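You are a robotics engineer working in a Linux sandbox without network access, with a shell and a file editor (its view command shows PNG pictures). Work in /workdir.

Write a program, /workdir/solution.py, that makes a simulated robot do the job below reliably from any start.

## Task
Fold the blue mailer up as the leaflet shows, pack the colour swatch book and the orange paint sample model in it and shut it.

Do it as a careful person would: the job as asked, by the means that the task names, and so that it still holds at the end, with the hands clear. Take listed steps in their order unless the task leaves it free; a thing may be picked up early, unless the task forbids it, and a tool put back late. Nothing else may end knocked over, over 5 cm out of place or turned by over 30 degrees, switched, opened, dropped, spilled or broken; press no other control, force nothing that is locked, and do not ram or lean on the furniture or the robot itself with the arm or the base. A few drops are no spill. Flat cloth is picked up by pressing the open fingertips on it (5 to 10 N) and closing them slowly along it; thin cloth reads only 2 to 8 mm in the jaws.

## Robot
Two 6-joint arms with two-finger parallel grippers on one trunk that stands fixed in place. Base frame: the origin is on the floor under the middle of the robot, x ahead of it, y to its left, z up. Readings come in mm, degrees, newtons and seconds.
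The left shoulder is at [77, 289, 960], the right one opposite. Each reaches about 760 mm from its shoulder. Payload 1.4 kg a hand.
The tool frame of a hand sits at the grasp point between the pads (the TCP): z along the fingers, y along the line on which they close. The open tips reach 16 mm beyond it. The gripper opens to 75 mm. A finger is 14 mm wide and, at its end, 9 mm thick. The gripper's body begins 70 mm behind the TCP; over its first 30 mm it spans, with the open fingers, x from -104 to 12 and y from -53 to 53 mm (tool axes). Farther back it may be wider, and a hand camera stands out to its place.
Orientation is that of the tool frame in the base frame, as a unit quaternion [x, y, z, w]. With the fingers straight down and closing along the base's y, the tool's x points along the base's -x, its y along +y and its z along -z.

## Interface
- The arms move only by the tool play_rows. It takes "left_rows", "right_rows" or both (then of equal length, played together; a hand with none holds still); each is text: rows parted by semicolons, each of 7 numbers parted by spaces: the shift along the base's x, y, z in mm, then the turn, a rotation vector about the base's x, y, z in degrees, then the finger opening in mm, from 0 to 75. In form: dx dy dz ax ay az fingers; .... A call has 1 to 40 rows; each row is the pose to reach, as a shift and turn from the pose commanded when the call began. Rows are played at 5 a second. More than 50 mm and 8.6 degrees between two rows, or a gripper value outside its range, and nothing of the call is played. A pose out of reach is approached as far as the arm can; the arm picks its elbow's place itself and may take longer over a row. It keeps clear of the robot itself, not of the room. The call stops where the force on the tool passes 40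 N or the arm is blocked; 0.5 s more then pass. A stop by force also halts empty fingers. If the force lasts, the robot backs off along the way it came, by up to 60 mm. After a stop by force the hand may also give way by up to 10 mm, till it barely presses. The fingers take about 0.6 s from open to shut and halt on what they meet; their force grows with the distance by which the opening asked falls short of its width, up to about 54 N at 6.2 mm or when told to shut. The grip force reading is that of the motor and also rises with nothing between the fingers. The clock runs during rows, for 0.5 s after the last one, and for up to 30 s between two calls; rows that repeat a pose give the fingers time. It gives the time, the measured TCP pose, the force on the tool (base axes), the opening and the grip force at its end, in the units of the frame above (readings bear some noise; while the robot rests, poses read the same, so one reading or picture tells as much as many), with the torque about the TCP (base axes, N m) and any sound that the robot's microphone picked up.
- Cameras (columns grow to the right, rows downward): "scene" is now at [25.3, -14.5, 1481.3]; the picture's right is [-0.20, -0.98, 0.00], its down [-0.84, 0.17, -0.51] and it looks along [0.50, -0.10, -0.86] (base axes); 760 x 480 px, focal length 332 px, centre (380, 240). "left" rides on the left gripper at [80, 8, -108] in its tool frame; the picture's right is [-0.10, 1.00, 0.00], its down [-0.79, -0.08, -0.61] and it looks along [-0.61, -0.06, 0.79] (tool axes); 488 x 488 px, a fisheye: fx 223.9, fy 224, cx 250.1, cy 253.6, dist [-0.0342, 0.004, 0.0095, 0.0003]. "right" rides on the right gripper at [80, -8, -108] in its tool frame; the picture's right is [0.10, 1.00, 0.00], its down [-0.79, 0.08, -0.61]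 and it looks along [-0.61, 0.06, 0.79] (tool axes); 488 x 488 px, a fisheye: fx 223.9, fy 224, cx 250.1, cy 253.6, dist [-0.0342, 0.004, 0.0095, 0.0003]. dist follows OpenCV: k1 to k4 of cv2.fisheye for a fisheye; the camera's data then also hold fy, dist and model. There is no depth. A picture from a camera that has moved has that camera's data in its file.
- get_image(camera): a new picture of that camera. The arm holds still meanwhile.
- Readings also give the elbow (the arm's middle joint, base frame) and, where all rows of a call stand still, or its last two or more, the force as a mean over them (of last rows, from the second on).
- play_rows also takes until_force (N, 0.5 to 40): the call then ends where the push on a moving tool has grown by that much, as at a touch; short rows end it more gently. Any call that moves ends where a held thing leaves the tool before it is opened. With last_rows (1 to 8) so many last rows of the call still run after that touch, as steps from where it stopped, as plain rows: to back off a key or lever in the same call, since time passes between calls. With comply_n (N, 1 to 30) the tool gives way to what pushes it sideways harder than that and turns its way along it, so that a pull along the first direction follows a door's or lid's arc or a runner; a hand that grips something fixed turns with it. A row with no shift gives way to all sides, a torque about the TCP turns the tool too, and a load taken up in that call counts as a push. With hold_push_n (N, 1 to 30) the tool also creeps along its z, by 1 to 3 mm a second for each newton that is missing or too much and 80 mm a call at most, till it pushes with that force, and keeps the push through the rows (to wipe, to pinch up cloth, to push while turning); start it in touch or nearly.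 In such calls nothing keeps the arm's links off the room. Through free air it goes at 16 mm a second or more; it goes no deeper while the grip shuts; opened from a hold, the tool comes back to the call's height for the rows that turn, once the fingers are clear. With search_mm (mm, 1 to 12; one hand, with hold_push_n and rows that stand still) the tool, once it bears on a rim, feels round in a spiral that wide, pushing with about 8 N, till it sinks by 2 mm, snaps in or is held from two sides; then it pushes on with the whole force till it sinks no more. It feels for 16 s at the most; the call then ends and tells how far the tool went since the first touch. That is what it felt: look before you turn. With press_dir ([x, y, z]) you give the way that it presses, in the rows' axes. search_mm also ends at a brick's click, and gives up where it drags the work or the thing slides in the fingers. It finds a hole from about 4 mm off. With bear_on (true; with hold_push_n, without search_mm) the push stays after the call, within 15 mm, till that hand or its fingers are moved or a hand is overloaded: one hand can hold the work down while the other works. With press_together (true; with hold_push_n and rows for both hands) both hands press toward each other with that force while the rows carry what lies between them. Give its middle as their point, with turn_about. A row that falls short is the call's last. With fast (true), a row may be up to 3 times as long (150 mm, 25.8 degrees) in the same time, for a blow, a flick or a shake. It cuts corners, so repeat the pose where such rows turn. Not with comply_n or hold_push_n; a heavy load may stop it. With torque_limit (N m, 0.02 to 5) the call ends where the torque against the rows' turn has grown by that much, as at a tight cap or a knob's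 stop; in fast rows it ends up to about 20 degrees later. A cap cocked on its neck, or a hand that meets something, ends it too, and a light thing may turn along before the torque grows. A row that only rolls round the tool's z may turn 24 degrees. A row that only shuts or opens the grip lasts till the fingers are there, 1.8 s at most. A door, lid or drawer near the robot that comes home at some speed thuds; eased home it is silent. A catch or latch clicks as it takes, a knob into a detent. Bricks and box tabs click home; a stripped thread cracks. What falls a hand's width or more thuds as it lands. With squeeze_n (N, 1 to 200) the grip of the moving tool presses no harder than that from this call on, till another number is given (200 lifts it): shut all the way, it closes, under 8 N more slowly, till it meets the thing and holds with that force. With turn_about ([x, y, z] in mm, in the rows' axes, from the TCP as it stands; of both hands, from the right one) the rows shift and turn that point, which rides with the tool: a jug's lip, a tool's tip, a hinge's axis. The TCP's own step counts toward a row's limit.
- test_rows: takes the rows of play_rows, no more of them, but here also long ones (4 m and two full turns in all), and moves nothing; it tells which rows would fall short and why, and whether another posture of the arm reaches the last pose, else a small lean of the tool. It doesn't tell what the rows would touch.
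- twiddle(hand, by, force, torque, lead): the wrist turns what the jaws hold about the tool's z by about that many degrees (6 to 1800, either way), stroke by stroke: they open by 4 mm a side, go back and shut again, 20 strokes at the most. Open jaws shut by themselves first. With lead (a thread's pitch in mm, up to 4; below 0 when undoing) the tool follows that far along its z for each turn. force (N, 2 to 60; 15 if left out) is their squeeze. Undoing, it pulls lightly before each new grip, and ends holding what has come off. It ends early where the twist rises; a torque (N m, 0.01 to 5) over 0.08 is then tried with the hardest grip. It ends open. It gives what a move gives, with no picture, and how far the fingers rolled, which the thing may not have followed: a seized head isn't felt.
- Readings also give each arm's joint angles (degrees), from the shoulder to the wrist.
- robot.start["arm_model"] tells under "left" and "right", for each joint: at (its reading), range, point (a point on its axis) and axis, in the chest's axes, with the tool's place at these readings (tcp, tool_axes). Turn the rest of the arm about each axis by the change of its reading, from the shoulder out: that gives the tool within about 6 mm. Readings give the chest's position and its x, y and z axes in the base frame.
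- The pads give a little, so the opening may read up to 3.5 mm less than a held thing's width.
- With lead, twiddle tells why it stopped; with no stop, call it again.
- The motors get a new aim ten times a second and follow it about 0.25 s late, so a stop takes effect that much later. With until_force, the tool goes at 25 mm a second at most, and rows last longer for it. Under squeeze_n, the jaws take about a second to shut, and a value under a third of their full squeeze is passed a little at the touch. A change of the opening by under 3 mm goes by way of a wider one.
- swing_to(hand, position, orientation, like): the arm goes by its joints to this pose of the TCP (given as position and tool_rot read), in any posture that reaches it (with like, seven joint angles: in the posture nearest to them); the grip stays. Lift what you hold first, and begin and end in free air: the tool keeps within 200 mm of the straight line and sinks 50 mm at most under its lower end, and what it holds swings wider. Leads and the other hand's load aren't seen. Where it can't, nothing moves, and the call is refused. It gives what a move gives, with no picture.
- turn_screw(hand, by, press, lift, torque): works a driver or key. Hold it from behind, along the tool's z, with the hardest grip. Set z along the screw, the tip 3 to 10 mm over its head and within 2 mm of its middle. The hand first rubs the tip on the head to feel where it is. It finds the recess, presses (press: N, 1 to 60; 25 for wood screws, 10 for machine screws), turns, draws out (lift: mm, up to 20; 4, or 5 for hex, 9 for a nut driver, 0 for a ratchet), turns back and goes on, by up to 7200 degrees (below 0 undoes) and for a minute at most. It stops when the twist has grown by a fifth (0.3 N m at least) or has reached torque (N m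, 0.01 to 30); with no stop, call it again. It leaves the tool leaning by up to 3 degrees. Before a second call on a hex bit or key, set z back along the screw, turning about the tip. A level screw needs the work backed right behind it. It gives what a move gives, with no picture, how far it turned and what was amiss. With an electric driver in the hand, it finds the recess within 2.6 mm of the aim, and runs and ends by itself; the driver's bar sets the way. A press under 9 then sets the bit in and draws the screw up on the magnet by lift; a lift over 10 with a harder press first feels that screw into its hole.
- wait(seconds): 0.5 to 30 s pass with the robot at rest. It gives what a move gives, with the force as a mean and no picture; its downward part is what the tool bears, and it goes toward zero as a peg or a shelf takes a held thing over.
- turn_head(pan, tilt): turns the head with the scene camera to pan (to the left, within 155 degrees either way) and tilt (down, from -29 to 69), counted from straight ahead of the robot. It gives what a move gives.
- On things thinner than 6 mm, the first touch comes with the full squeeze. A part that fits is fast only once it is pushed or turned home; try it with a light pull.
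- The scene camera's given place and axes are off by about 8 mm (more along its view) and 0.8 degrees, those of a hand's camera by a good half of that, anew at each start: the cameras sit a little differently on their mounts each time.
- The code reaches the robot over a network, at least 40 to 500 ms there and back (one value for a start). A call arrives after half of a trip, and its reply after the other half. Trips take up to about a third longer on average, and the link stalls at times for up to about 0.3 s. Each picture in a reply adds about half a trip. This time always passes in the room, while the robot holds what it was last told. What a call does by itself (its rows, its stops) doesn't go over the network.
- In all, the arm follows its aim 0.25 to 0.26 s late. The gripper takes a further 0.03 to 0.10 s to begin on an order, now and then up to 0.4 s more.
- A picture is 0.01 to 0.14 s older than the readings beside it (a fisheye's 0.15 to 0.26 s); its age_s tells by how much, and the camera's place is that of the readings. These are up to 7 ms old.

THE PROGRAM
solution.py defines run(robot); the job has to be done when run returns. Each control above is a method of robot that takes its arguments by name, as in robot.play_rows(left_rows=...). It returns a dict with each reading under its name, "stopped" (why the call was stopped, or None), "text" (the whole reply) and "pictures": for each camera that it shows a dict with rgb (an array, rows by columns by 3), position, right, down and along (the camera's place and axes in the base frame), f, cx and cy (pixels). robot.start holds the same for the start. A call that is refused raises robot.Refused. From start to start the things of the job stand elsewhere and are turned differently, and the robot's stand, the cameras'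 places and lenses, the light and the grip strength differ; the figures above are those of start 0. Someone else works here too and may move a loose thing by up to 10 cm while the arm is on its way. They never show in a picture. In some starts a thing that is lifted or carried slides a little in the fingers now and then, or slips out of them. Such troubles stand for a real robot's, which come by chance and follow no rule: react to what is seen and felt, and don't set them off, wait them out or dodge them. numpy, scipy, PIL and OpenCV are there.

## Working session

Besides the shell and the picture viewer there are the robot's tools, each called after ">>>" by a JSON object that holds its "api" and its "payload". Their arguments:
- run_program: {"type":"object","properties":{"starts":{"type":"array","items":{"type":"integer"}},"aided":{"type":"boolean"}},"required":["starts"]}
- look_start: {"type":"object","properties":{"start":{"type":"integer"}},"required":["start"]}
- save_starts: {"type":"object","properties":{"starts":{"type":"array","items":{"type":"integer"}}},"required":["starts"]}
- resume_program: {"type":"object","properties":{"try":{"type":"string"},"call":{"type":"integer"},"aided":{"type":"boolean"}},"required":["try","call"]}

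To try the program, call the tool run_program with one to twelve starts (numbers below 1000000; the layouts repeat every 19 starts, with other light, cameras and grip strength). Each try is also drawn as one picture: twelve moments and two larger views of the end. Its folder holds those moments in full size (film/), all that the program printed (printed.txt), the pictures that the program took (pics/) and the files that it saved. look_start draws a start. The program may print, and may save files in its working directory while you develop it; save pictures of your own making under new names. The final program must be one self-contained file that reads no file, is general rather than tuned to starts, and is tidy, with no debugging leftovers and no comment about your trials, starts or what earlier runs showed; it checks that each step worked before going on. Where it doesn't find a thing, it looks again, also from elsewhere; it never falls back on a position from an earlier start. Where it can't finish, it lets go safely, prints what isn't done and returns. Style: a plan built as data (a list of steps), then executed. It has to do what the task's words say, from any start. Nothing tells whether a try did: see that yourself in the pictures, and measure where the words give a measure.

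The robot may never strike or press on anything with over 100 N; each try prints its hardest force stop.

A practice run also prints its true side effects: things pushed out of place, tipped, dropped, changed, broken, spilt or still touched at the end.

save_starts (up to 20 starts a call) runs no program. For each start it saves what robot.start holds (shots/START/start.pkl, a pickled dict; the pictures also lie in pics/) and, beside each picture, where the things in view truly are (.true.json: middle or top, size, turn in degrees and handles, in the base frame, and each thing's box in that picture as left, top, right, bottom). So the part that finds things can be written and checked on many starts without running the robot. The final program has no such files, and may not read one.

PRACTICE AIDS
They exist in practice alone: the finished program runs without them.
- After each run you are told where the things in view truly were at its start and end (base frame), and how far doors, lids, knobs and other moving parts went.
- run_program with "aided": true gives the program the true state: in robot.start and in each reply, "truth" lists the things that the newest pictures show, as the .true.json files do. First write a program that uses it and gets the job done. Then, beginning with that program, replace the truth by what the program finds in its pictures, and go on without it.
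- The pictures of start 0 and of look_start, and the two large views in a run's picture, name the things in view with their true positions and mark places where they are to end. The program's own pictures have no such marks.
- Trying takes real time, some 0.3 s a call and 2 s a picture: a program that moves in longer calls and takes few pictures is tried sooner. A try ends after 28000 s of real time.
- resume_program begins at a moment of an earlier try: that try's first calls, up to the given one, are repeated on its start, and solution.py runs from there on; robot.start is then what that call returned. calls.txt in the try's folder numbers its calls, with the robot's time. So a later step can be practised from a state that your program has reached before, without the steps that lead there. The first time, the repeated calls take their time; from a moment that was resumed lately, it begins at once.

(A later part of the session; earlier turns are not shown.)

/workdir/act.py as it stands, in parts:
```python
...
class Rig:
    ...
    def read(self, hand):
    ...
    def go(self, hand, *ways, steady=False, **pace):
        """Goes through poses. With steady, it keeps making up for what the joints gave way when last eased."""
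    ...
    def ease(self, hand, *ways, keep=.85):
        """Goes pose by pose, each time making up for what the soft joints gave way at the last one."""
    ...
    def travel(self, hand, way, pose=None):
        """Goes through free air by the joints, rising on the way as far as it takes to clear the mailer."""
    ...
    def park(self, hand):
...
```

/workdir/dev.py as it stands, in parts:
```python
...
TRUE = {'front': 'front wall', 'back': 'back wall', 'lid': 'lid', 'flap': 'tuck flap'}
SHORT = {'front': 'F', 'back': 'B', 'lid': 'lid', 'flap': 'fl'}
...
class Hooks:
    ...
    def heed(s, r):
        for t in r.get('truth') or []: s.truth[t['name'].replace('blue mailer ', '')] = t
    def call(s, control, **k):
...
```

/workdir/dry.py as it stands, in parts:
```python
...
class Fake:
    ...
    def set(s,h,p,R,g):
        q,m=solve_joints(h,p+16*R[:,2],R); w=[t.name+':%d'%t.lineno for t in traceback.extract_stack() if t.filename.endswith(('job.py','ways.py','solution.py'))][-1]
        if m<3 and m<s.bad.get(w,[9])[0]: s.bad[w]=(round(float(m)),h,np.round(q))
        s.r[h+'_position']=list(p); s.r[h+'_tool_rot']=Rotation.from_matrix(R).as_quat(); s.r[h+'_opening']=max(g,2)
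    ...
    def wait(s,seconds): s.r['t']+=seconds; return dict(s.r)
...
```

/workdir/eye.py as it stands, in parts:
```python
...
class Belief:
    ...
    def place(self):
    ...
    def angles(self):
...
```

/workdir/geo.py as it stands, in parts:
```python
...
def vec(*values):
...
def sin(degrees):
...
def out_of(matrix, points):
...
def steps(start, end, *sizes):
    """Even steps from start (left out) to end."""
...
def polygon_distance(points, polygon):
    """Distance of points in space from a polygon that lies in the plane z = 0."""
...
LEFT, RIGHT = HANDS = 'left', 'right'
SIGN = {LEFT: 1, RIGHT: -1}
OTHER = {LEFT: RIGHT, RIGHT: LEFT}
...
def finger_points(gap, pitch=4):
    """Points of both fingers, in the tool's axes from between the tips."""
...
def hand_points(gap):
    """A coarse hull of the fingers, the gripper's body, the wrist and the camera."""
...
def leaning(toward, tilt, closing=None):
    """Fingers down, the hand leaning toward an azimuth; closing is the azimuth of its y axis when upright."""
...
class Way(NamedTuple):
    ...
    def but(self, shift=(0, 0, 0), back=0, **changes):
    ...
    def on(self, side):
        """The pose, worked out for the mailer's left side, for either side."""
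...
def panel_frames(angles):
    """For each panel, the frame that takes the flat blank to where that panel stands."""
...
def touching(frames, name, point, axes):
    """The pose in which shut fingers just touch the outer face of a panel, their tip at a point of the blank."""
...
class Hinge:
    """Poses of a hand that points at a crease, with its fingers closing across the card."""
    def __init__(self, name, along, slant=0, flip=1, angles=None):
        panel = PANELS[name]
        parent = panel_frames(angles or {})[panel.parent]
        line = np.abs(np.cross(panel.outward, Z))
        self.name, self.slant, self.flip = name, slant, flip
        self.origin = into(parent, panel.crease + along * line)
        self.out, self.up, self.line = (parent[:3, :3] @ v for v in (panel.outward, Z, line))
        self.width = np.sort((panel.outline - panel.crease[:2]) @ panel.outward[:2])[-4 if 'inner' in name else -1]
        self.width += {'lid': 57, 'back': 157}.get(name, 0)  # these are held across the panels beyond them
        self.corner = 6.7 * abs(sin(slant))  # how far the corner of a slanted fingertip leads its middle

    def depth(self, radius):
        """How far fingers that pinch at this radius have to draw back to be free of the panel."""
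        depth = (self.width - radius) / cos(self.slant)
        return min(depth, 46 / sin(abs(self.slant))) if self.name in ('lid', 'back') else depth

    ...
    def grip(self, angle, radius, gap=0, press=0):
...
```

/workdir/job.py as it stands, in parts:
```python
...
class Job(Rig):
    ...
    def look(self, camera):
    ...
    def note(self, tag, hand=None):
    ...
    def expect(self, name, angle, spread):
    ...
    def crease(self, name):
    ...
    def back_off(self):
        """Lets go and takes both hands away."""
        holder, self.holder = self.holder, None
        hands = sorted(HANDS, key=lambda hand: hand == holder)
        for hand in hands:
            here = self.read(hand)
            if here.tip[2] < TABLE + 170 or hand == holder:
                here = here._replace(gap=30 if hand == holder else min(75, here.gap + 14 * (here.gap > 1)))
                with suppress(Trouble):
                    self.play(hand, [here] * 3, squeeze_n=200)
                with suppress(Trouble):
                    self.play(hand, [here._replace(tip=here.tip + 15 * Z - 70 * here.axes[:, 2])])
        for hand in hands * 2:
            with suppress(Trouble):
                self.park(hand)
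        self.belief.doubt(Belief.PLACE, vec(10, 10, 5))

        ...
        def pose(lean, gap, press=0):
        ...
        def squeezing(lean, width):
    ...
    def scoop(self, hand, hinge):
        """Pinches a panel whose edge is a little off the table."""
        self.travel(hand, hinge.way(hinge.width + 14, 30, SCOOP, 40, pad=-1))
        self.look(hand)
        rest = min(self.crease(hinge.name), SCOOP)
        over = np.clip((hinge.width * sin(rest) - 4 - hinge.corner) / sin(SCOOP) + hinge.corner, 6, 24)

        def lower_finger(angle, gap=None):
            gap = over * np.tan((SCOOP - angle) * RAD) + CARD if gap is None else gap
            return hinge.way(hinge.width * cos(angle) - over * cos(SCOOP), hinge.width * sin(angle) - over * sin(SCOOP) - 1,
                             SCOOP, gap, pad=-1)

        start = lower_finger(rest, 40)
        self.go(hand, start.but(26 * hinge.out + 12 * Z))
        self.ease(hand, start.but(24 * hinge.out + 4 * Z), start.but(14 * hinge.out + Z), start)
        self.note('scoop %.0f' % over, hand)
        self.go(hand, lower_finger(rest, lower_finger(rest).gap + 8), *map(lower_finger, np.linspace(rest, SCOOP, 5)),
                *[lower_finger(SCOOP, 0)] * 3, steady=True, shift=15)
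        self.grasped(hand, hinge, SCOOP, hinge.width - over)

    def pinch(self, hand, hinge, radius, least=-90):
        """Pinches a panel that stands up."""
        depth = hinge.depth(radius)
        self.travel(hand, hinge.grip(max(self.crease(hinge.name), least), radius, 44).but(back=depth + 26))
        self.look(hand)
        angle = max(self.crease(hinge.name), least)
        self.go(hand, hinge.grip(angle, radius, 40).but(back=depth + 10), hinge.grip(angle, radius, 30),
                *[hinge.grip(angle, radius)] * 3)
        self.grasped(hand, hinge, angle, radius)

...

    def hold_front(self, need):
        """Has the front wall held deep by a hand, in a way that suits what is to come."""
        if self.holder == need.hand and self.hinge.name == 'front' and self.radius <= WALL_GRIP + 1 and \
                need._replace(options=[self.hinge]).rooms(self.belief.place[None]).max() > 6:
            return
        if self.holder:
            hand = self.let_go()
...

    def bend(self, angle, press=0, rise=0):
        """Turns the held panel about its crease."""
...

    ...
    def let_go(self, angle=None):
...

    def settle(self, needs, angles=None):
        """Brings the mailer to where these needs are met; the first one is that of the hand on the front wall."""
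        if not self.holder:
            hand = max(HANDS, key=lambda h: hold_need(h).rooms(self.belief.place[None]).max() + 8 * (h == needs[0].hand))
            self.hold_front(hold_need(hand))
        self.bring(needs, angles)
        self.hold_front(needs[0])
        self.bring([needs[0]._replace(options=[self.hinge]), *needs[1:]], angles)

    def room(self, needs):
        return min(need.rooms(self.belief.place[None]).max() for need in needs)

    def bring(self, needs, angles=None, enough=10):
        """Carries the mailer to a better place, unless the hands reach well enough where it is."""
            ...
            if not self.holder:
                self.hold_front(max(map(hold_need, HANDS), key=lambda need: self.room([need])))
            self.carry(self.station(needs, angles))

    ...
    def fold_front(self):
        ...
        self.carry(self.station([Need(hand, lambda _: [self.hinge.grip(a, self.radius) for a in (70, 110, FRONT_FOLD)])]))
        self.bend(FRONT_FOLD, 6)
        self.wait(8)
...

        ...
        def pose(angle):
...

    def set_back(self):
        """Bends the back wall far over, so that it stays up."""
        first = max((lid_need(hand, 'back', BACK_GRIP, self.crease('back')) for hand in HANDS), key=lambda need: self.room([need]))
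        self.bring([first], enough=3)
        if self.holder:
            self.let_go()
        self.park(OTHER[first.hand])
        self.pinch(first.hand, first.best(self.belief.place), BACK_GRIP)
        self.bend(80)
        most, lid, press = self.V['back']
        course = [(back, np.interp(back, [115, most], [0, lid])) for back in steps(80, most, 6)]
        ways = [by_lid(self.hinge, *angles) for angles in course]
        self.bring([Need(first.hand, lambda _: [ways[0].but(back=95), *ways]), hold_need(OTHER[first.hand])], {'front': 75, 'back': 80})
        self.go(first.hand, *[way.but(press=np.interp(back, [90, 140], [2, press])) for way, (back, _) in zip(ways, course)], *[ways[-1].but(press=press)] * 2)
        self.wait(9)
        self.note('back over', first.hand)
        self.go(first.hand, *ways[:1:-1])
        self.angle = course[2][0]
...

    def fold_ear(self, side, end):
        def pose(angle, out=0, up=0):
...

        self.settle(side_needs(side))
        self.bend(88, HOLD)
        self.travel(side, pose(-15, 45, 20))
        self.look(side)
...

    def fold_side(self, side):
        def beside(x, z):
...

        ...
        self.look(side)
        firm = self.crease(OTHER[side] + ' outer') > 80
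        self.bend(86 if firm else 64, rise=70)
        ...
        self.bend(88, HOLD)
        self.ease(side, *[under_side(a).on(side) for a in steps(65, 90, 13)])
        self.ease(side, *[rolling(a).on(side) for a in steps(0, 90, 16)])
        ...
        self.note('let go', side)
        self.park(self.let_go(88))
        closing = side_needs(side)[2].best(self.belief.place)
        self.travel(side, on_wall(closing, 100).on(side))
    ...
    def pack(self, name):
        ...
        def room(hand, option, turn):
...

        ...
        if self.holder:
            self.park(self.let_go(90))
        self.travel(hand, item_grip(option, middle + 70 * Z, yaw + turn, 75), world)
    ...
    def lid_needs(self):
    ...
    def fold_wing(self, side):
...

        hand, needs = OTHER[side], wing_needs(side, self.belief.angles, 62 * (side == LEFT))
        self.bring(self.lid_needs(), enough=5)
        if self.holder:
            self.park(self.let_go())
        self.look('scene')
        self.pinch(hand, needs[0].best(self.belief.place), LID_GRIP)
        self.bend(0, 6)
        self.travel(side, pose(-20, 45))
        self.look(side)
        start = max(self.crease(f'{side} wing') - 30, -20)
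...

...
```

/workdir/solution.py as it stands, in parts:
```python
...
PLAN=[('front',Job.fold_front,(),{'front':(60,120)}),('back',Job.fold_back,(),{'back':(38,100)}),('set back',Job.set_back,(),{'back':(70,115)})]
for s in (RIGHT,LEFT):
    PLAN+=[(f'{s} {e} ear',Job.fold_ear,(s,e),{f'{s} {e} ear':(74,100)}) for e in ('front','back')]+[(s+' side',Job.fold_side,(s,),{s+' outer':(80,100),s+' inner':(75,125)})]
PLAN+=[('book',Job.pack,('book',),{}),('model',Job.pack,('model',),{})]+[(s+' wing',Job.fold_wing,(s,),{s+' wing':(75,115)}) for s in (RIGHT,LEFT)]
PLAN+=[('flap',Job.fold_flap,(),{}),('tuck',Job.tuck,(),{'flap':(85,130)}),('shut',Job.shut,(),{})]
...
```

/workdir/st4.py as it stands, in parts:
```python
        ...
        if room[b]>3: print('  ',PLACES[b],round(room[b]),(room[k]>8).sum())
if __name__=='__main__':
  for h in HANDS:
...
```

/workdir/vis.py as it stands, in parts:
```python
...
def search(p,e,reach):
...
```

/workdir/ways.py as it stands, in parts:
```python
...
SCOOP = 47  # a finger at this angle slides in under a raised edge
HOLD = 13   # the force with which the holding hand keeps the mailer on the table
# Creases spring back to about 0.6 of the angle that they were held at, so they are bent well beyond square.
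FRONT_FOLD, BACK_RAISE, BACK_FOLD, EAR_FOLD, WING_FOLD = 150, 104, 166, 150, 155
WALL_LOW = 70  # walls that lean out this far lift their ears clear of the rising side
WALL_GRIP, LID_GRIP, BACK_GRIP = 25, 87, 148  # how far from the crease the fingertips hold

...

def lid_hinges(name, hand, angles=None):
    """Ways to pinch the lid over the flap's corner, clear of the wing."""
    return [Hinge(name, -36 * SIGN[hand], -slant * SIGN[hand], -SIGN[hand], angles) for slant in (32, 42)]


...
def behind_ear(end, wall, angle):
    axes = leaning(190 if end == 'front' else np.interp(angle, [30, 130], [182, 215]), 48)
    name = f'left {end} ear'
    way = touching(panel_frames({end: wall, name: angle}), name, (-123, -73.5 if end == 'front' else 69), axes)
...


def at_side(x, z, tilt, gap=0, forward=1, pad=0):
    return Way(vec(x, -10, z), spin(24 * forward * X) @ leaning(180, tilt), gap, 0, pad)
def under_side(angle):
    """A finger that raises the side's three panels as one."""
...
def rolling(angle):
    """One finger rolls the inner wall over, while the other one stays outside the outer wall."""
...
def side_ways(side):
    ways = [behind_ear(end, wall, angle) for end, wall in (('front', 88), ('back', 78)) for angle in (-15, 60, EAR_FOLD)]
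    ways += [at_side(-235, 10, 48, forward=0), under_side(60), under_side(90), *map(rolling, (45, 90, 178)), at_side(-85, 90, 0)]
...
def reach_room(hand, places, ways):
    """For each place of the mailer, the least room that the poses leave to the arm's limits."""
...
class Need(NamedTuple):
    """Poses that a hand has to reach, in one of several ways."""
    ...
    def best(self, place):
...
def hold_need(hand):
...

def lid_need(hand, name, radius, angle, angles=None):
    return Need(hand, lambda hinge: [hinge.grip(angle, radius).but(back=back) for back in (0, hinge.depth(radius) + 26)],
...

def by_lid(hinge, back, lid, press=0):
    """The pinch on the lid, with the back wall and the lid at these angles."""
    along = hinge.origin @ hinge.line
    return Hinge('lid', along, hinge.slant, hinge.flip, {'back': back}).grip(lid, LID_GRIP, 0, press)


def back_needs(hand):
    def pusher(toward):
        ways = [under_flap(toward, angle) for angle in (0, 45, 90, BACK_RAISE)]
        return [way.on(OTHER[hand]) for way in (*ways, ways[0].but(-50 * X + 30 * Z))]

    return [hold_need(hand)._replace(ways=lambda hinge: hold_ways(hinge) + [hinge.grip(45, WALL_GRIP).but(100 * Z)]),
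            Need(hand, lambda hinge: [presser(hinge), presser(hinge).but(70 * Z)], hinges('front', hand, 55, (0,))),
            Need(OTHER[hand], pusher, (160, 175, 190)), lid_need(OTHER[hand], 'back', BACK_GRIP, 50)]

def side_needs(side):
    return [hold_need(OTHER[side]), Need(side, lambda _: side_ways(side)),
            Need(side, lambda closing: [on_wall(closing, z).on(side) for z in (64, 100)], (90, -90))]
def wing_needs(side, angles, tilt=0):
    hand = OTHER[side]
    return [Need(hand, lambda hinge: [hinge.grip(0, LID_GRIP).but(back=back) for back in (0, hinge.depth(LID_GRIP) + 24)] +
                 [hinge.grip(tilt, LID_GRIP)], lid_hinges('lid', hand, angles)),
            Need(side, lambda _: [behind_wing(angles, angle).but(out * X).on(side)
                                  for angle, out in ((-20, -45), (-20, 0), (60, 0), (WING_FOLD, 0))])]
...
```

```bash
cd /workdir && ./lg 4
```

```text
/workdir/runs/029_start19
7 look left 0.98 [-3.6 15. -6.2]
11 touch [2.6 2.6] l[-58 -81 1] F[-0 1 8] op75 err[0 0 y0] | 
16 squeezed 7.3 l[-58 -87 -1] F[1 -1 17] op63 err[-1 -4 y0] | 
17 lift 7.7 l[-59 -71 16] F[-1 -4 18] op56 err[-1 -4 y0] | F=41
27 squeezed 8.1 l[-60 -84 -4] F[-0 -0 19] op63 err[-1 -4 y0] | F=17
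28 lift 7.0 l[-61 -68 13] F[-2 -4 19] op54 err[-1 -4 y0] | F=60
36 scoop 24 l[-55 -73 22] F[2 -1 -1] op40 err[0 0 y-0] | F=29
37 pinch l[-55 -71 27] F[-1 0 0] op3 err[2 5 y-1] z1 t1 | F=44
41 over l[-52 -14 15] F[-1 -1 5] op2 err[9 -7 y-2] z3 t3 | F=144 B=3 lfe=-18 rfe=-18
43 == front err[-4 -5 y-1] | F=80 B=-0 lfe=-6 rfe=-6
48 look left 0.92 [10.5 1.4 -1.3]
49 pinch l[-58 -54 25] F[-0 -0 1] op2 err[1 1 y0] | lfe=-2
59 press l[-28 -23 1] F[-1 -1 16] op0 err[1 -0 y0] z5 t5 | F=78 B=8 lid=6
68 back held r[44 33 164] F[-0 4 1] op0 err[1 1 y0] z4 t4 | B=93 fl=-4
72 == back err[-0 0 y0] | F=72 B=47 lid=1 fl=-0
76 pinch r[37 152 108] F[-0 0 -0] op2 err[-0 -0 y-0] | 
80 back over r[31 -72 91] F[0 -2 8] op2 err[-3 -5 y2] | B=140 lid=4 rbe=-8
85 == set back err[-0 -0 y-0] | B=81 lid=1 rbe=-1
88 pinch l[-58 -58 28] F[0 -0 0] op3 err[0 4 y0] z1 t1 | 
105 ear held r[60 -21 22] F[2 0 1] op0 err[-0 -0 y1] z1 t1 | F=89 rfe=139
110 == right front ear err[-0 -0 y-0] | B=78 rfe=82
126 ear held r[55 31 23] F[2 -1 1] op0 err[-0 0 y0] | B=72 rbe=147
131 == right back ear err[-0 0 y0] | rfe=78 rbe=87
141 side 65 r[136 -10 86] F[3 0 -1] op0 err[-0 -2 y-0] z1 t1 | F=78 ro=59 rt=8 ri=7
151 roll 90 r[69 -7 65] F[5 -5 2] op56 err[-0 0 y-0] | F=89 rfe=89 rbe=96 ro=89 rt=69 ri=28
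155 roll 135 r[71 -8 35] F[-0 0 3] op42 err[-0 0 y-0] | rbe=91 rt=62 ri=74
158 roll 160 r[79 -8 31] F[1 -1 9] op23 err[-0 -0 y-0] | rt=48 ri=110
160 roll 178 r[84 -9 29] F[-0 -1 13] op10 err[-1 -1 y-0] | rt=52 ri=123
161 squeeze r[85 -8 30] F[1 -2 3] op8 err[-1 -0 y-0] | 
162 let go r[88 -12 81] F[-0 -0 -1] op30 err[1 -1 y-0] | rfe=86 rbe=87 ro=58 rt=37 ri=71
170 press 5 r[82 -5 70] F[-0 -1 8] op0 err[-1 -0 y0] | F=83 rfe=82 ro=50 ri=78
171 press 16 r[74 -6 65] F[-0 -1 16] op0 err[-0 0 y0] | B=75 rbe=108 ro=57
174 == right side err[-0 0 y0] | rbe=87 ro=51 ri=70
FAILED Trouble('no lock') ['whole:23']
174 END err[-0 0 y0] | F=83 B=75 lfe=-3 rfe=82 rbe=87 ro=51 rt=37 ri=70
t 321.9
/workdir/runs/029_start24
11 touch [-0.3 -0.1] l[-57 -82 -0] F[0 0 10] op75 err[0 0 y-0] | 
16 squeezed 5.3 l[-58 -86 -1] F[-1 -0 20] op61 err[1 -2 y-0] | 
17 STOP stopped in row 10 (left hand): the force on the tool passed its limit at 41
17 lift 0.1 l[-58 -76 24] F[1 -11 26] op46 err[1 1 y-2] | F=17
27 squeezed 3.9 l[-56 -87 -2] F[-1 -0 22] op58 err[1 -5 y1] | 
27 lift 3.9 l[-56 -87 -2] F[-1 -0 22] op58 err[1 -5 y1] | 
37 squeezed 4.5 l[-56 -89 -2] F[-1 1 23] op57 err[0 -7 y-1] | 
37 lift 4.5 l[-56 -89 -2] F[-1 1 23] op57 err[0 -7 y-1] | 
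45 scoop 17 l[-55 -92 17] F[-2 -16 17] op40 err[0 0 y0] | 
46 pinch l[-55 -75 37] F[-0 -0 0] op3 err[0 12 y-1] z3 t2 | F=39
50 over l[-56 -9 26] F[2 0 8] op3 err[-3 -5 y0] | F=146 lfe=-21 rfe=-21
52 == front err[-4 -7 y0] | F=81 lfe=-8 rfe=-8
58 pinch l[-57 -55 25] F[-1 1 1] op2 err[0 0 y0] | F=77 lfe=-3
68 press l[-27 -15 0] F[1 -1 15] op0 err[-1 2 y2] | B=10 lid=7 lfe=-6
77 back held r[46 20 165] F[1 1 0] op0 err[-3 4 y4] | B=101
81 == back err[0 -0 y0] | B=53 lid=1
85 pinch r[36 143 116] F[1 0 1] op2 err[-1 1 y0] | 
89 back over r[38 -66 98] F[2 -2 11] op2 err[-2 -4 y2] | B=141 lid=-3 fl=-3 rbe=-10
94 == set back err[-0 0 y0] | B=82 lid=1 fl=-0 rbe=-1
97 pinch l[-57 -55 23] F[1 -0 1] op2 err[-0 1 y1] | lfe=-3
115 ear held r[58 -22 22] F[1 1 -0] op0 err[0 1 y-0] | F=89 B=79 rfe=141
120 == right front ear err[-0 -0 y-0] | rfe=83
137 ear held r[55 32 22] F[2 -1 0] op0 err[0 1 y1] | B=75 rbe=147
142 == right back ear err[-0 0 y-0] | rfe=77 rbe=87
152 side 65 r[134 -8 89] F[3 1 3] op0 err[1 -1 y-1] z2 t1 | F=79 rfe=81 ro=60 rt=8 ri=7
162 roll 90 r[70 -10 62] F[1 -1 2] op56 err[-0 0 y0] | F=88 rfe=89 rbe=96 ro=89 rt=72 ri=28
166 roll 135 r[70 -8 36] F[1 -2 2] op43 err[-0 0 y0] | rbe=92 rt=66 ri=70
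168 roll 160 r[80 -7 30] F[0 -0 8] op21 err[-0 1 y0] | rt=58 ri=103
172 roll 178 r[84 -9 22] F[0 -0 3] op10 err[-1 -1 y-0] | rt=53 ri=124
173 squeeze r[86 -9 23] F[-0 -1 -0] op8 err[-0 -1 y-0] | rt=56
174 let go r[87 -14 84] F[0 -0 -2] op30 err[3 -2 y-1] z2 t1 | rfe=84 rbe=87 ro=52 rt=38 ri=70
182 press 5 r[84 -4 69] F[-0 -0 6] op0 err[0 1 y0] | F=82 ro=49 ri=77
183 press 16 r[78 -6 64] F[-2 0 17] op0 err[0 1 y0] | rbe=100 ro=54
186 == right side err[-0 0 y0] | rbe=87 ro=51 ri=70
FAILED Trouble('no lock') ['whole:23']
186 END err[-0 0 y0] | F=82 B=76 lfe=-6 rfe=83 rbe=87 ro=51 rt=38 ri=70
t 300.1
/workdir/runs/029_start29
11 touch [-1.2 -0.6] l[-54 -83 3] F[0 -1 10] op75 err[-0 -0 y-0] | 
16 squeezed 11.2 l[-49 -87 2] F[-0 -1 22] op64 err[-0 -5 y1] | 
17 lift 0.1 l[-48 -57 12] F[-0 -4 18] op19 err[-0 -1 y1] | F=17
27 squeezed 8.1 l[-51 -87 2] F[1 -1 24] op61 err[-1 -6 y1] | 
27 lift 8.1 l[-51 -87 2] F[1 -1 24] op61 err[-1 -6 y1] | 
37 squeezed 8.3 l[-52 -90 1] F[0 -0 24] op61 err[0 -8 y1] | 
37 lift 8.3 l[-52 -90 1] F[0 -0 24] op61 err[0 -8 y1] | 
45 scoop 17 l[-56 -96 19] F[4 -16 16] op40 err[-0 -0 y-0] | 
46 pinch l[-57 -75 36] F[-1 -1 1] op2 err[-1 10 y-0] z3 t3 | F=41 B=3
50 over l[-57 -7 27] F[0 -0 8] op2 err[0 3 y1] | F=147 lfe=-24 rfe=-24
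52 == front err[-2 -2 y-0] | F=80 B=-0 lfe=-10 rfe=-10
58 pinch l[-58 -56 28] F[0 -0 0] op2 err[0 -0 y0] | lfe=-4
68 press l[-27 -18 1] F[-1 0 14] op0 err[0 1 y0] | F=76 B=11 lid=8 lfe=-8
77 back held r[46 19 168] F[0 1 0] op0 err[-0 2 y1] | B=101
81 == back err[0 0 y0] | B=53 lid=1
85 pinch r[36 142 120] F[2 -0 -0] op2 err[0 0 y-0] | 
89 back over r[36 -74 88] F[1 -2 11] op3 err[-1 -14 y1] | B=144 fl=-3 rbe=-17
94 == set back err[0 -0 y-0] | B=84 fl=-0 lbe=-5 rbe=-5
97 pinch r[55 -58 27] F[2 0 0] op2 err[-1 -2 y1] | rfe=-6
104 pinch l[-57 -57 26] F[-0 0 1] op2 err[-0 1 y-0] | lfe=-2
120 ear held r[59 -22 24] F[2 1 1] op0 err[-0 1 y0] z1 t1 | F=89 B=81 rfe=147
125 == right front ear err[0 -0 y-0] | rfe=87
141 ear held r[54 33 24] F[2 -2 1] op0 err[0 1 y0] | B=68 rbe=151
146 == right back ear err[0 -0 y-1] | rfe=79 rbe=89
157 side 65 r[137 -14 83] F[2 -1 -1] op0 err[2 0 y-0] z2 t2 | F=79 ro=60 rt=12 ri=6
167 roll 90 r[64 -15 62] F[2 -3 2] op56 err[-0 -0 y-0] | F=88 rfe=89 rbe=96 ro=90 rt=71 ri=29
171 roll 135 r[72 -5 35] F[-4 1 2] op43 err[0 -0 y-0] | rbe=89 rt=68 ri=68
173 roll 160 r[80 -6 31] F[0 0 7] op22 err[0 -0 y-0] | rt=60 ri=99
177 roll 178 r[85 -7 29] F[2 -4 9] op10 err[-1 -1 y-0] | rt=52 ri=123
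178 squeeze r[85 -5 29] F[-1 -1 3] op8 err[-1 -1 y-0] | rt=56
179 let go r[88 -14 83] F[-1 1 -1] op30 err[1 -2 y-0] z2 t1 | ro=52 rt=39 ri=70
187 press 5 r[80 -4 70] F[-2 -0 8] op0 err[0 2 y1] | F=82 lfe=-7 rfe=87 rbe=96 ri=77
188 press 16 r[74 -5 66] F[-1 -1 16] op0 err[0 2 y1] | rfe=100 rbe=112 ro=60
191 == right side err[0 -0 y0] | rfe=87 rbe=89 ro=51 ri=70
FAILED Trouble('no lock') ['whole:23']
191 END err[0 -0 y0] | F=82 B=69 lfe=-7 lbe=-5 rfe=87 rbe=89 ro=51 rt=39 ri=70
t 325.4
/workdir/runs/029_start61
11 touch [-0.5 -0.7] l[-53 -80 0] F[0 1 9] op75 err[-0 -0 y-0] | 
16 squeezed 10.7 l[-55 -88 -1] F[0 0 22] op62 err[-0 -5 y1] | 
17 lift 8.7 l[-57 -78 23] F[-1 -5 19] op53 err[-0 -5 y1] | F=46
27 squeezed 2.1 l[-56 -85 -1] F[1 0 23] op62 err[-1 -6 y0] | F=20
28 lift 8.0 l[-58 -73 23] F[-1 -5 20] op51 err[-1 -6 y0] | F=68
36 scoop 24 l[-56 -72 27] F[-0 -1 0] op40 err[0 0 y-0] | F=33
37 pinch l[-54 -72 29] F[-0 0 2] op3 err[2 8 y-0] | F=44
41 over l[-56 -15 23] F[-1 0 8] op2 err[0 2 y1] | F=148 lfe=-26 rfe=-26
43 == front err[1 -4 y-0] z3 t1 | F=81 lfe=-12 rfe=-12
49 pinch l[-55 -56 27] F[-0 -0 0] op3 err[1 -1 y-0] | lfe=-4
59 press l[-28 -22 1] F[1 -2 15] op0 err[-7 -3 y5] | F=76 B=5 lid=3 lfe=-9
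68 back held r[44 39 165] F[2 5 3] op0 err[-10 -1 y7] | B=95 lid=7 fl=-5
72 == back err[-0 -0 y0] | B=49 lid=1
76 pinch r[35 151 116] F[1 -0 1] op2 err[-0 -0 y-0] | fl=1
80 back over r[25 -65 107] F[1 -3 10] op2 err[-8 8 y2] | B=139 fl=-4 rbe=-7
84 look right 0.94 [ 3.2 -1. -8.5]
85 == set back err[0 0 y0] | B=81 lid=4 fl=-0 rbe=-1
88 pinch l[-56 -56 27] F[0 -0 0] op2 err[-0 2 y-0] | lfe=-4
105 ear held r[58 -22 22] F[1 2 -0] op0 err[-1 0 y1] z1 t1 | F=88 B=78 rfe=139
110 == right front ear err[-0 0 y-0] | rfe=82
126 ear held r[53 33 23] F[2 -1 0] op0 err[-1 1 y1] | B=73 rbe=147
131 == right back ear err[-0 0 y0] | rbe=86
141 side 65 r[126 -17 87] F[0 1 1] op0 err[-1 -1 y-0] z4 t4 | F=81 ro=63 rt=8 ri=7
151 roll 90 r[71 -5 64] F[2 -2 3] op56 err[-0 0 y-0] | F=87 rfe=90 rbe=101 ro=90 rt=72 ri=26
155 roll 135 r[71 -9 34] F[-0 0 2] op43 err[-0 0 y-0] | rbe=90 rt=62 ri=75
157 roll 160 r[79 -9 30] F[-0 1 9] op23 err[-0 0 y-0] | rt=53 ri=106
160 roll 178 r[85 -10 28] F[-2 -1 13] op9 err[-2 -2 y1] | ri=124
161 squeeze r[85 -9 30] F[0 -2 2] op8 err[-2 -1 y1] | 
162 let go r[87 -13 84] F[1 -2 -1] op30 err[-0 -1 y-0] | rfe=84 rbe=87 ro=52 rt=38 ri=70
170 press 5 r[82 -6 69] F[-1 -0 8] op0 err[-0 1 y1] | F=80 lfe=-8 ri=77
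171 press 16 r[77 -8 64] F[0 -1 15] op0 err[-0 1 y1] | rbe=99
174 == right side err[-0 0 y0] | rfe=80 rbe=87 ri=70
FAILED Trouble('no lock') ['whole:23']
174 END err[-0 0 y0] | F=80 B=74 lid=4 lfe=-8 rfe=80 rbe=87 ro=50 rt=38 ri=70
t 309.7
15:18
```

```bash
cd /workdir && cat > tr.py <<'E'
"""tr.py RUN a b names: truth angles per look"""
import pickle,sys
from dev import TRUE,SHORT
L=pickle.load(open(f'runs/{sys.argv[1]}/log.pkl','rb')); inv={v:k for k,v in SHORT.items()}
for i in range(int(sys.argv[2])-1,min(int(sys.argv[3]),len(L))):
    c,k,r=L[i]; T={t['name'].replace('blue mailer ',''):t for t in r.get('truth') or []}
    print(i+1,c[:4],(list(k) or ' ')[0][0],' '.join(f"{n}={T[TRUE[inv[n]]]['now']:.0f}" for n in sys.argv[4:] if TRUE[inv[n]] in T),end=' | ')
E
python3 tr.py 029_start24 120 143 B rfe rbe; echo; python3 tr.py 029_start29 125 147 B rfe rbe; echo; python3 - <<'E'
import pickle,re
L=pickle.load(open('/workdir/runs/020_start4/log.pkl','rb'))
print(type(L[0]),len(L))
for i,l in enumerate(L):
    s=str(l)
    if re.search('click|sound|heard',s): print(i,re.findall('.{30}(?:click|sound|heard).{40}',s))
E
```

```text
120 get_ c B=79 rfe=83 rbe=-1 | 121 play l B=79 rfe=83 rbe=-1 | 122 play l B=79 rfe=83 rbe=-1 | 123 play r B=79 rbe=-1 | 124 get_ c B=79 rbe=-1 | 125 play r B=79 rfe=83 rbe=-1 | 126 play r B=79 rfe=83 rbe=3 | 127 play r B=79 rfe=83 rbe=10 | 128 play r B=79 rfe=83 rbe=21 | 129 play r B=80 rfe=83 rbe=40 | 130 play r B=80 rfe=83 rbe=56 | 131 play r B=81 rfe=83 rbe=71 | 132 play r B=81 rfe=83 rbe=87 | 133 play r B=81 rfe=83 rbe=102 | 134 play r B=81 rfe=83 rbe=118 | 135 play r B=78 rfe=83 rbe=128 | 136 play r B=75 rfe=83 rbe=147 | 137 wait s B=75 rfe=83 rbe=147 | 138 play r B=75 rfe=79 rbe=130 | 139 play r B=75 rfe=77 rbe=94 | 140 play r B=75 rfe=77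 rbe=87 | 141 get_ c B=75 rfe=77 rbe=87 | 142 get_ c B=75 rfe=77 rbe=87 | 143 play r B=75 rfe=77 | 
125 get_ c B=79 rfe=87 rbe=-5 | 126 play l B=79 rfe=87 rbe=-5 | 127 play r B=79 rfe=87 rbe=-5 | 128 get_ c B=79 rfe=87 rbe=-5 | 129 play r B=79 rfe=87 rbe=-5 | 130 play r B=79 rfe=87 rbe=4 | 131 play r B=80 rfe=87 rbe=10 | 132 play r B=84 rfe=87 rbe=21 | 133 play r B=84 rfe=87 rbe=36 | 134 play r B=83 rfe=87 rbe=61 | 135 play r B=80 rfe=87 rbe=78 | 136 play r B=79 rfe=87 rbe=93 | 137 play r B=78 rfe=87 rbe=110 | 138 play r B=78 rfe=87 rbe=126 | 139 play r B=77 rfe=87 rbe=137 | 140 play r B=68 rfe=87 rbe=151 | 141 wait s B=68 rfe=87 rbe=151 | 142 play r B=68 rfe=82 rbe=136 | 143 play r B=68 rfe=79 rbe=100 | 144 play r B=68 rfe=79 rbe=89 | 145 get_ c B=68 rfe=79 rbe=89 | 146 get_ c B=68 rfe=79 rbe=89 | 147 play l B=68 rfe=79 rbe=89 | 
<class 'tuple'> 92
```

```bash
cd /workdir && cat > cl.py <<'E'
from job import *
np.set_printoptions(precision=0,suppress=True,linewidth=200)
def gaps(way,angles,limit=14,skip=()):
    pts=np.r_[finger_points(way.gap,3),hand_points(way.gap)]@way.axes.T+way.tip; out={}
    for n,m in panel_frames(angles).items():
        d=polygon_distance(out_of(m,pts),PANELS[n].outline).min()-CARD/2
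        if d<limit and n not in skip: out[n.replace('left ','l.').replace('right ','r.')]=round(d)
    return out
if __name__=='__main__':
  for end,other in (('front','back'),('back','front')):
    for a in (-15,30,60,90,110,130,140,150):
        ang={'front':82 if end=='back' else 80,'back':88,f'left {other} ear':85,f'left {end} ear':a}
        w=behind_ear(end,ang[end],a); print(end,a,w.at,gaps(w,ang))
  ang={'front':82,'back':88,'left front ear':90,'left back ear':90}
  for a in (15,40,65,90): print('side',a,gaps(under_side(a),{**ang,'left outer':a}))
  for a in (0,45,90,135,160,178): print('roll',a,gaps(rolling(a),{**ang,'left outer':90,'left top':min(a,90),'left inner':max(a-90,0)}))
E
python3 cl.py
```

```text
front -15 [-116.  -86.   16.] {'l.front ear': -1}
front 30 [-122.  -44.   24.] {'l.front ear': 0}
front 60 [-108.  -25.   27.] {'l.front ear': 0}
front 90 [-89. -18.  28.] {'l.front ear': 0, 'l.back ear': 13, 'l.wing': 2}
front 110 [-78. -18.  28.] {'l.front ear': 0, 'l.back ear': 6, 'l.wing': -1}
front 130 [-66. -22.  28.] {'l.front ear': 0, 'l.back ear': 6, 'l.wing': 2}
front 140 [-61. -25.  27.] {'l.front ear': 0, 'l.back ear': 7, 'l.wing': 5}
front 150 [-56. -30.  26.] {'l.front ear': 0, 'l.back ear': 10, 'l.wing': 6}
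back -15 [-119.   73.   17.] {'l.back ear': 0}
back 30 [-122.   40.   18.] {'l.back ear': 0}
back 60 [-110.   23.   19.] {'l.back ear': 0}
back 90 [-90.  14.  19.] {'l.front ear': 13, 'l.back ear': 0, 'l.wing': 9}
back 110 [-76.  15.  19.] {'l.front ear': 7, 'l.back ear': 0, 'l.wing': 2}
back 130 [-63.  21.  19.] {'l.front ear': 3, 'l.back ear': 0, 'l.wing': 3}
back 140 [-59.  24.  18.] {'l.front ear': 3, 'l.back ear': 0, 'l.wing': -1}
back 150 [-55.  28.  18.] {'back': 10, 'l.front ear': 4, 'l.back ear': 0, 'l.wing': 2}
side 15 {'l.inner': -1}
side 40 {'l.inner': -1}
side 65 {'l.inner': -1}
side 90 {'l.inner': 0}
roll 0 {'l.inner': -1}
roll 45 {'flap': 7, 'l.inner': -1}
roll 90 {'flap': 7, 'l.outer': 9, 'l.top': 9, 'l.inner': -1}
roll 135 {'lid': 6, 'flap': 9, 'l.front ear': 10, 'l.back ear': 14, 'l.outer': 7, 'l.top': 7, 'l.inner': -1, 'l.wing': 6}
roll 160 {'lid': 5, 'flap': 12, 'l.front ear': 5, 'l.back ear': 8, 'l.outer': 1, 'l.top': 1, 'l.inner': -1, 'l.wing': 5}
roll 178 {'lid': 5, 'flap': 14, 'l.front ear': 2, 'l.back ear': 6, 'l.outer': 1, 'l.top': -1, 'l.inner': -1, 'l.wing': 5}
```

```bash
cd /workdir && cat > cl2.py <<'E'
from cl import *
def ear(end,wall,angle,az,tilt,v):
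    name=f'left {end} ear'
    way=touching(panel_frames({end:wall,name:angle}),name,(-123,-51.5-v if end=='front' else 51.5+v),leaning(az,tilt)); return way
for end,other,oa,v in (('back','front',0,18),('back','front',85,18),('front','back',85,22)):
  print(end,'other',oa)
  for a in (30,90,110,130,148):
    ang={'front':81,'back':88,f'left {other} ear':oa,f'left {end} ear':a}; row=''
    for tilt in (35,48):
      row+=' |'
      for az in (185,195,205,215,225):
        g=gaps(ear(end,ang[end],a,az,tilt,v),ang,30,(f'left {end} ear','base','left outer','left top','left inner')); n=min(g,key=g.get) if g else '-'
        row+=f' {g.get(n,30):3d}{n.replace("l.","")[0]}{"e" if "ear" in n else " "}'
    print(f'{a:4d}',row)
E
python3 cl2.py
```

```text
back other 0
  30  |   3w    5w    7w    9w   11w  |  23w   26w   29w   30-   30- 
  90  |   0w    6w    3w    2w    9w  |   8w    7w   12w   21w   17fe
 110  |  -1w   -1w   -1w    1w    4w  |   4w    4w   -1w   10w    9fe
 130  |  -1w   -1w   -1w    2w    0w  |  -1w    1w   -1w    3w   -1fe
 148  |  -1w   -1w   -1w   -1w    1w  |  -1w   -1w    0w    2w   -1fe
back other 85
  30  |   3w    5w    7w    9w   11w  |  23w   26w   29w   30-   30- 
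  90  |   0w    6w    3w    2w    9w  |   8w    7w   12w   12fe  11fe
 110  |  -1w   -1w   -1w    1w    2fe |   4w    4w   -1w    5fe   1fe
 130  |  -1w   -1w   -1w    2w   -1fe |  -1w    1w   -1w    3fe  -1fe
 148  |  -1w   -1w   -1w   -1w    1w  |  -1w   -1w    0w    2w   -1fe
front other 85
  30  |   9w   26w   30-   30-   30-  |  30-   30-   30-   30-   30- 
  90  |   4w    1w    2w   17be  18be |   3w    9w   16be  17be  18be
 110  |   2w   -1w    1w    9w   15be |   2w    1w   12be  14be  16be
 130  |  -1w   -1w    5w    5w    7f  |  -1w    5w    9w   12f    6f 
 148  |   3l    3w    0w    1w    0f  |   5be   4w    1w    1f    0f 
```

```bash
cd /workdir && python3 - <<'E'
import re
def sub(s,a,b,n=1):
    assert a in s,a
    return s.replace(a,b) if n==0 else s.replace(a,b,n)
s=open('geo.py').read()
s=sub(s,"self.name, self.slant, self.flip = name, slant, flip","self.name, self.along, self.slant, self.flip, self.angles = name, along, slant, flip, angles or {}")
s=sub(s,"parent = panel_frames(angles or {})[panel.parent]","parent = panel_frames(angles or {})[panel.parent] if panel.parent != 'base' else np.eye(4)")
s=sub(s,"""        self.width += {'lid': 57, 'back': 157}.get(name, 0)  # these are held across the panels beyond them
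""","""        self.width += 57 * (name == 'lid')  # the lid is held across the flap
""")
s=sub(s,"if self.name in ('lid', 'back') else depth","if self.name == 'lid' else depth")
s=sub(s,"    def depth(self, radius):","""    def at(self, angles):
        \"\"\"The same hold, with the creases at other angles.\"\"\"
        return Hinge(self.name, self.along, self.slant, self.flip, angles)

    def depth(self, radius):""")
open('geo.py','w').write(s)

s=open('ways.py').read()
s=sub(s,"150, 104, 166, 150, 155","150, 104, 152, 146, 155")
s=sub(s,"WALL_GRIP, LID_GRIP, BACK_GRIP = 25, 87, 148  # how far from the crease the fingertips hold","GRIP = {'front': 25, 'lid': 87}  # how far from the crease the fingertips hold\nWALL_GRIP, LID_GRIP = GRIP.values()")
s=sub(s,'''def lid_hinges(name, hand, angles=None):''','''def lid_hinges(hand, back):''')
s=sub(s,"Hinge(name, -36 * SIGN[hand], -slant * SIGN[hand], -SIGN[hand], angles)","Hinge('lid', -36 * SIGN[hand], -slant * SIGN[hand], -SIGN[hand], {'back': back})")
a=s.index("def lid_need("); b=s.index("def back_needs")
s=s[:a]+'''def by_lid(hinge, back, lid, press=0):
    """The pinch on the lid, with the back wall and the lid at these angles."""
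    return hinge.at({'back': back}).grip(lid, LID_GRIP, 0, press)


def lid_need(hand, back, *others):
    """To pinch the lid with the back wall at an angle, and to hold it at other angles of the two."""
    return Need(hand, lambda hinge: [hinge.grip(0, LID_GRIP).but(back=run) for run in (0, hinge.depth(LID_GRIP) + 26)] +
                [by_lid(hinge, *angles) for angles in others], lid_hinges(hand, back))


'''+s[b:]
s=sub(s,"lid_need(OTHER[hand], 'back', BACK_GRIP, 50)","lid_need(OTHER[hand], 50)")
s=sub(s,"return [hold_need(OTHER[side]), Need(side, lambda _: side_ways(side)),","return [lid_need(OTHER[side], 82, (WALL_LOW, 0), (89, 0)), Need(side, lambda _: side_ways(side)),")
a=s.index("    hand = OTHER[side]\n    return [Need(hand, lambda hinge: [hinge.grip(0, LID_GRIP)"); b=s.index("            Need(side, lambda _: [behind_wing")
s=s[:a]+"    return [lid_need(OTHER[side], 88, (88, tilt)),\n"+s[b:]
s=sub(s,"axes = leaning(190 if end == 'front' else np.interp(angle, [30, 130], [182, 215]), 48)","axes = leaning(np.interp(angle, [30, 130], [190, 210] if end == 'front' else [182, 208]), 48)")
s=sub(s,"def at_side(","""def before_front(angle):
    return touching(panel_frames({'front': angle}), 'front', (-62, -96), leaning(235, 42))


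def at_side(""")
s=sub(s,"for end, wall in (('front', 88), ('back', 78)) for angle in (-15, 60, EAR_FOLD)]","for end, wall in (('front', 80), ('back', 78)) for angle in (-15, 60, EAR_FOLD)]\n    ways += [before_front(60), before_front(90)]")
open('ways.py','w').write(s)

s=open('job.py').read()
s=sub(s,"""            with suppress(Trouble):
                self.go(hand, *[squeezing(lean, width) for lean in (*steps(-3, 40, 6), *[40] * 6)], steady=True)
""","""            ways = [squeezing(lean, width) for lean in steps(-3, 40, 5)]
            ways = ways[:5] + [way for way in ways[5:] if reach_room(hand, self.belief.place[None], [way])[0] > 2]
            with suppress(Trouble):
                self.go(hand, *ways, *ways[-1:] * 6, steady=True)
""")
s=sub(s,"sin(rest) - 4 - hinge.corner","sin(rest) - 6 - hinge.corner")
s=sub(s,"""        self.travel(hand, hinge.grip(max(self.crease(hinge.name), least), radius, 44).but(back=depth + 26))
        self.look(hand)
        angle = max(self.crease(hinge.name), least)
""","""        self.travel(hand, hinge.at(self.belief.angles).grip(max(self.crease(hinge.name), least), radius, 44).but(back=depth + 26))
        self.look(hand)
        hinge, angle = hinge.at(self.belief.angles), max(self.crease(hinge.name), least)
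""")
a=s.index("    def hold_front(self"); b=s.index("    def bend(")
s=s[:a]+'''    def hold(self, need):
        """Has the front wall or the lid held by a hand, in a way that suits what is to come."""
        name = need.options[0].name
        if self.holder == need.hand and self.hinge.name == name and self.radius <= GRIP[name] + 1 and \\
                self.room([self.as_held(need)]) > 6:
            return
        if self.holder:
            hand = self.let_go()
            if hand != need.hand:
                self.park(hand)
        self.pinch(need.hand, need.best(self.belief.place), GRIP[name], SCOOP if name == 'front' else -90)

    def as_held(self, need):
        return need._replace(options=[self.hinge.at(need.options[0].angles)])

    def swing_lid(self, back, lid=0, press=0, rise=0):
        """Turns the back wall, and the lid on it, by the pinch on the lid."""
        course = steps(vec(self.hinge.angles['back'], self.angle, self.rise), vec(back, lid, rise), 6, 6, 20)
        way = by_lid(self.hinge, back, lid)
        self.go(self.holder, *[by_lid(self.hinge, b, a, min(press, 4)).but(up * Z) for b, a, up in course],
                *[way.but(rise * Z, press=press)] * 2)
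        self.hinge, self.angle, self.rise, self.held_way = self.hinge.at({'back': back}), lid, rise, way
        self.expect('back', back, 4)
        self.expect('lid', lid, 4)

'''+s[b:]
a=s.index("    def settle(self"); b=s.index("    def room(self")
s=s[:a]+'''    def settle(self, needs, angles=None):
        """Brings the mailer to where these needs are met; the first one is that of the holding hand."""
        self.bring(needs, angles)
        self.hold(needs[0])
        self.bring([self.as_held(needs[0]), *needs[1:]], angles)

'''+s[b:]
s=sub(s,"""                self.hold_front(max(map(hold_need, HANDS), key=lambda need: self.room([need])))
""","""                holds = [*map(hold_need, HANDS), *[lid_need(hand, self.crease('back')) for hand in HANDS if self.crease('back') > 40]]
                self.hold(max(holds, key=lambda need: self.room([need])))
""")
s=sub(s,"self.bend(FRONT_FOLD, 6)","self.bend(FRONT_FOLD, 5)")
a=s.index("    def set_back(self)"); b=s.index("    def fold_ear")
s=s[:a]+'''    def set_back(self):
        """Bends the back wall far over, so that it stays up."""
        first = max((lid_need(hand, self.crease('back')) for hand in HANDS), key=lambda need: self.room([need]))
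        self.park(OTHER[first.hand])
        self.settle([first])
        self.swing_lid(80)
        self.bring([self.as_held(lid_need(first.hand, 80, (115, 0), (BACK_FOLD, -5)))])
        self.swing_lid(BACK_FOLD, -5, 4)
        self.wait(9)
        self.note('back over', first.hand)
        self.swing_lid(80)

    def lean_back(self, side, **options):
        """Holds the lid and its wings out of the way of the hand that works at a side."""
        self.swing_lid(*((87, -14) if self.crease(OTHER[side] + ' outer') > 80 else (WALL_LOW, 0)), **options)

'''+s[b:]
s=sub(s,"""        self.bend(88, HOLD)
        self.travel(side, pose(-15, 45, 20))""","""        self.lean_back(side, press=LID_HOLD)
        self.travel(side, pose(-15, 45, 20))""")
s=sub(s,"""    def fold_side(self, side):""","""    def square_front(self, side):
        \"\"\"Pushes the front wall upright, so that it comes to rest as steep as it can.\"\"\"
        self.settle(side_needs(side))
        self.lean_back(side, press=LID_HOLD)
        start = self.crease('front') - 18
        self.travel(side, before_front(start).but(back=45).on(side))
        self.go(side, before_front(start).on(side))
        self.ease(side, *[before_front(angle).on(side) for angle in steps(start, 95, 10)])
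        self.wait(4)
        self.note('front pushed', side)
        self.go(side, before_front(start).on(side), before_front(start).but(back=45).on(side), shift=6)
        self.expect('front', 81, 3)

    def fold_side(self, side):""")
a=s.index("        firm = self.crease(OTHER[side] + ' outer') > 80"); b=s.index("        self.ease(side, *[under_side(a).on(side) for a in steps(65, 90, 13)])")
s=s[:a]+'''        self.lean_back(side, rise=60)
        self.go(side, beside(-235, 18), beside(-188, 18))
        self.lean_back(side, press=LID_HOLD)
        self.ease(side, *[under_side(a).on(side) for a in steps(15, 65, 11)])
        self.note('side 65', side)
        self.swing_lid(90, -7, LID_HOLD)
'''+s[b:]
s=sub(s,"        self.park(self.let_go(88))\n","")
s=sub(s,"self.park(self.let_go(90))","self.park(self.let_go())")
s=sub(s,"""        self.bring(self.lid_needs(), enough=5)
        if self.holder:
            self.park(self.let_go())
        self.look('scene')
        self.pinch(hand, needs[0].best(self.belief.place), LID_GRIP)
        self.bend(0, 6)
""","""        self.look('scene')
        self.bring(self.lid_needs(), enough=5)
        self.hold(needs[0])
        self.swing_lid(88, 0, 6)
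""")
open('job.py','w').write(s)
s=open('ways.py').read()
s=sub(s,"HOLD = 13   # the force with which the holding hand keeps the mailer on the table","HOLD, LID_HOLD = 13, 8  # the forces with which the holding hand keeps the mailer on the table")
open('ways.py','w').write(s)

s=open('solution.py').read()
s=re.sub(r"    j.V=.*\n","",s)
a=s.index("for s in (RIGHT,LEFT):\n"); b=s.index("PLAN+=[('book'")
s=s[:a]+"""for s in (LEFT,RIGHT):
    PLAN+=[(f'{s} {e} ear',Job.fold_ear,(s,e),{f'{s} {e} ear':(74,100)}) for e in ('back','front')]+[('square',Job.square_front,(s,),{})]*(s==LEFT)+[(s+' side',Job.fold_side,(s,),{s+' outer':(80,100),s+' inner':(75,125)})]
"""+s[b:]
open('solution.py','w').write(s)
E
sed -i "s/for end,other in.*/for end,other,B,L in (('back','front',70,0),('front','back',70,0),('back','front',87,-14),('front','back',87,-14)):/; s/ang={'front':82 if end=='back' else 80,'back':88,f'left {other} ear':85,/ang={'front':80 if B<80 else 87,'back':B,'lid':L,f'left {other} ear':85*(end=='front'),/; s/for a in (-15,30,60,90,110,130,140,150)/for a in (90,110,130,146)/" cl.py; python3 cl.py | head -16;  time V=1 python3 dry.py 61 19 24 29
```

```text
back 90 [-90.  22.  29.] {'l.back ear': 0, 'l.wing': 14}
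back 110 [-75.  23.  29.] {'l.back ear': 0, 'l.wing': 10}
back 130 [-63.  28.  27.] {'l.back ear': 0, 'l.wing': 9}
back 146 [-56.  34.  25.] {'l.back ear': 0, 'l.wing': 3}
front 90 [-90. -18.  28.] {'l.front ear': 0}
front 110 [-79. -18.  28.] {'l.front ear': 0}
front 130 [-67. -22.  28.] {'l.front ear': 0}
front 146 [-58. -28.  27.] {'front': 6, 'l.front ear': 0}
back 90 [-90.  14.  19.] {'l.back ear': 0, 'l.wing': 11}
back 110 [-75.  16.  19.] {'l.back ear': 0, 'l.wing': 7}
back 130 [-64.  21.  19.] {'l.back ear': 0, 'l.wing': 6}
back 146 [-57.  26.  19.] {'back': 9, 'l.back ear': 0, 'l.wing': 3}
front 90 [-90. -15.  24.] {'l.front ear': 0, 'l.back ear': 13}
front 110 [-79. -14.  24.] {'l.front ear': 0, 'l.back ear': 10}
front 130 [-67. -18.  24.] {'front': 13, 'l.front ear': 0, 'l.back ear': 11}
front 146 [-58. -25.  23.] {'front': 3, 'l.front ear': 0}
  station [440. 165. -20.] 19 from [452. 178. -66.]
  station [ 410.   75. -130.] 17 from [440. 165. -20.]
  station [ 500.   75. -130.] 18 from [ 409.9   75.  -130. ]
  station [ 410.  -15. -100.] 8 from [ 500.   75. -130.]
  station [ 410.  -15. -100.] 8 from [ 410.  -15. -100.]
  station [ 410.  -45. -100.] 8 from [ 410.   -15.1 -100. ]
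  station [ 410.  -45. -100.] 8 from [ 410.  -45. -100.]
  station [ 410.   -45.1 -100. ] 8 from [ 410.   -45.1 -100. ]
  station [ 410.   -45.1 -100. ] 8 from [ 410.   -45.1 -100. ]
  station [ 410.   -45.1 -100. ] 8 from [ 410.   -45.1 -100. ]
  station [ 410.   -45.1 -100. ] 8 from [ 410.   -45.1 -100. ]
FAILED Trouble("a pose is out of the right arm's reach") ['main:77', 'whole:14', 'fold_side:327', 'lean_back:287', 'swing_lid:175', 'go:121', 'command:18', 'command:94']
   fold_ear:295 2 left [ 5. 79. 35. 70. 42. -5.]
   square_front:312 0 left [ 34.  12. 156. -30.  82.  82.]
   square_front:313 2 left [ 34.  19. 153. -34.  83.  82.]
   square_front:317 0 left [ 34.  12. 156. -30.  82.  82.]
61 dry 109 calls 281 s
  station [473.  72. -33.] 28 from [473.  72. -33.]
  station [ 365.   75. -120.] 21 from [473.  72. -33.]
  station [ 500.   75. -130.] 18 from [ 365.    75.  -119.9]
  station [ 410.   30. -100.] 3 from [ 500.   75. -130.]
  station [ 410.1   30.  -100.1] 3 from [ 410.1   30.  -100.1]
FAILED Trouble("a pose is out of the left arm's reach") ['main:77', 'whole:14', 'fold_ear:295', 'travel:165', 'command:18', 'command:94']
19 dry 70 calls 200 s
  station [410. 210. 160.] 17 from [ 428.  197. -106.]
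  station [ 410.  210. -140.] 18 from [410. 210. 160.]
  station [ 485.  120. -140.] 17 from [ 409.8  210.1 -140.1]
  station [ 395.   90. -100.] 2 from [ 485.  120. -140.]
  station [ 394.9   90.  -100. ] 2 from [ 394.9   90.  -100. ]
  station [ 395.   75. -100.] 2 from [394.9  90.  -99.9]
FAILED Trouble("a pose is out of the right arm's reach") ['main:77', 'whole:14', 'fold_ear:293', 'settle:217', 'hold:163', 'let_go:208', 'go:121', 'command:18', 'command:94']
   swing_lid:175 2 right [ 27.  63.  34.  67.  47. -39.]
   fold_ear:295 -1 left [ -7.  81.  31.  84.  44. -22.]
   carry:198 0 right [ 27.  64.  33.  68.  47. -39.]
24 dry 88 calls 227 s
  station [ 440.  195. -170.] 20 from [ 439.  159. -115.]
  station [ 425.  180. -140.] 17 from [ 440.  195. -170.]
  station [ 485.  120. -140.] 17 from [ 425.   179.9 -139.9]
  station [ 365.   75. -110.] -3 from [ 485.  120. -140.]
  station [ 365.   75. -110.] -3 from [ 365.   75. -110.]
FAILED Trouble("a pose is out of the left arm's reach") ['main:77', 'whole:14', 'fold_ear:295', 'travel:165', 'command:18', 'command:94']
29 dry 67 calls 185 s
real	0m24.971s
user	0m24.369s
sys	0m0.820s
```

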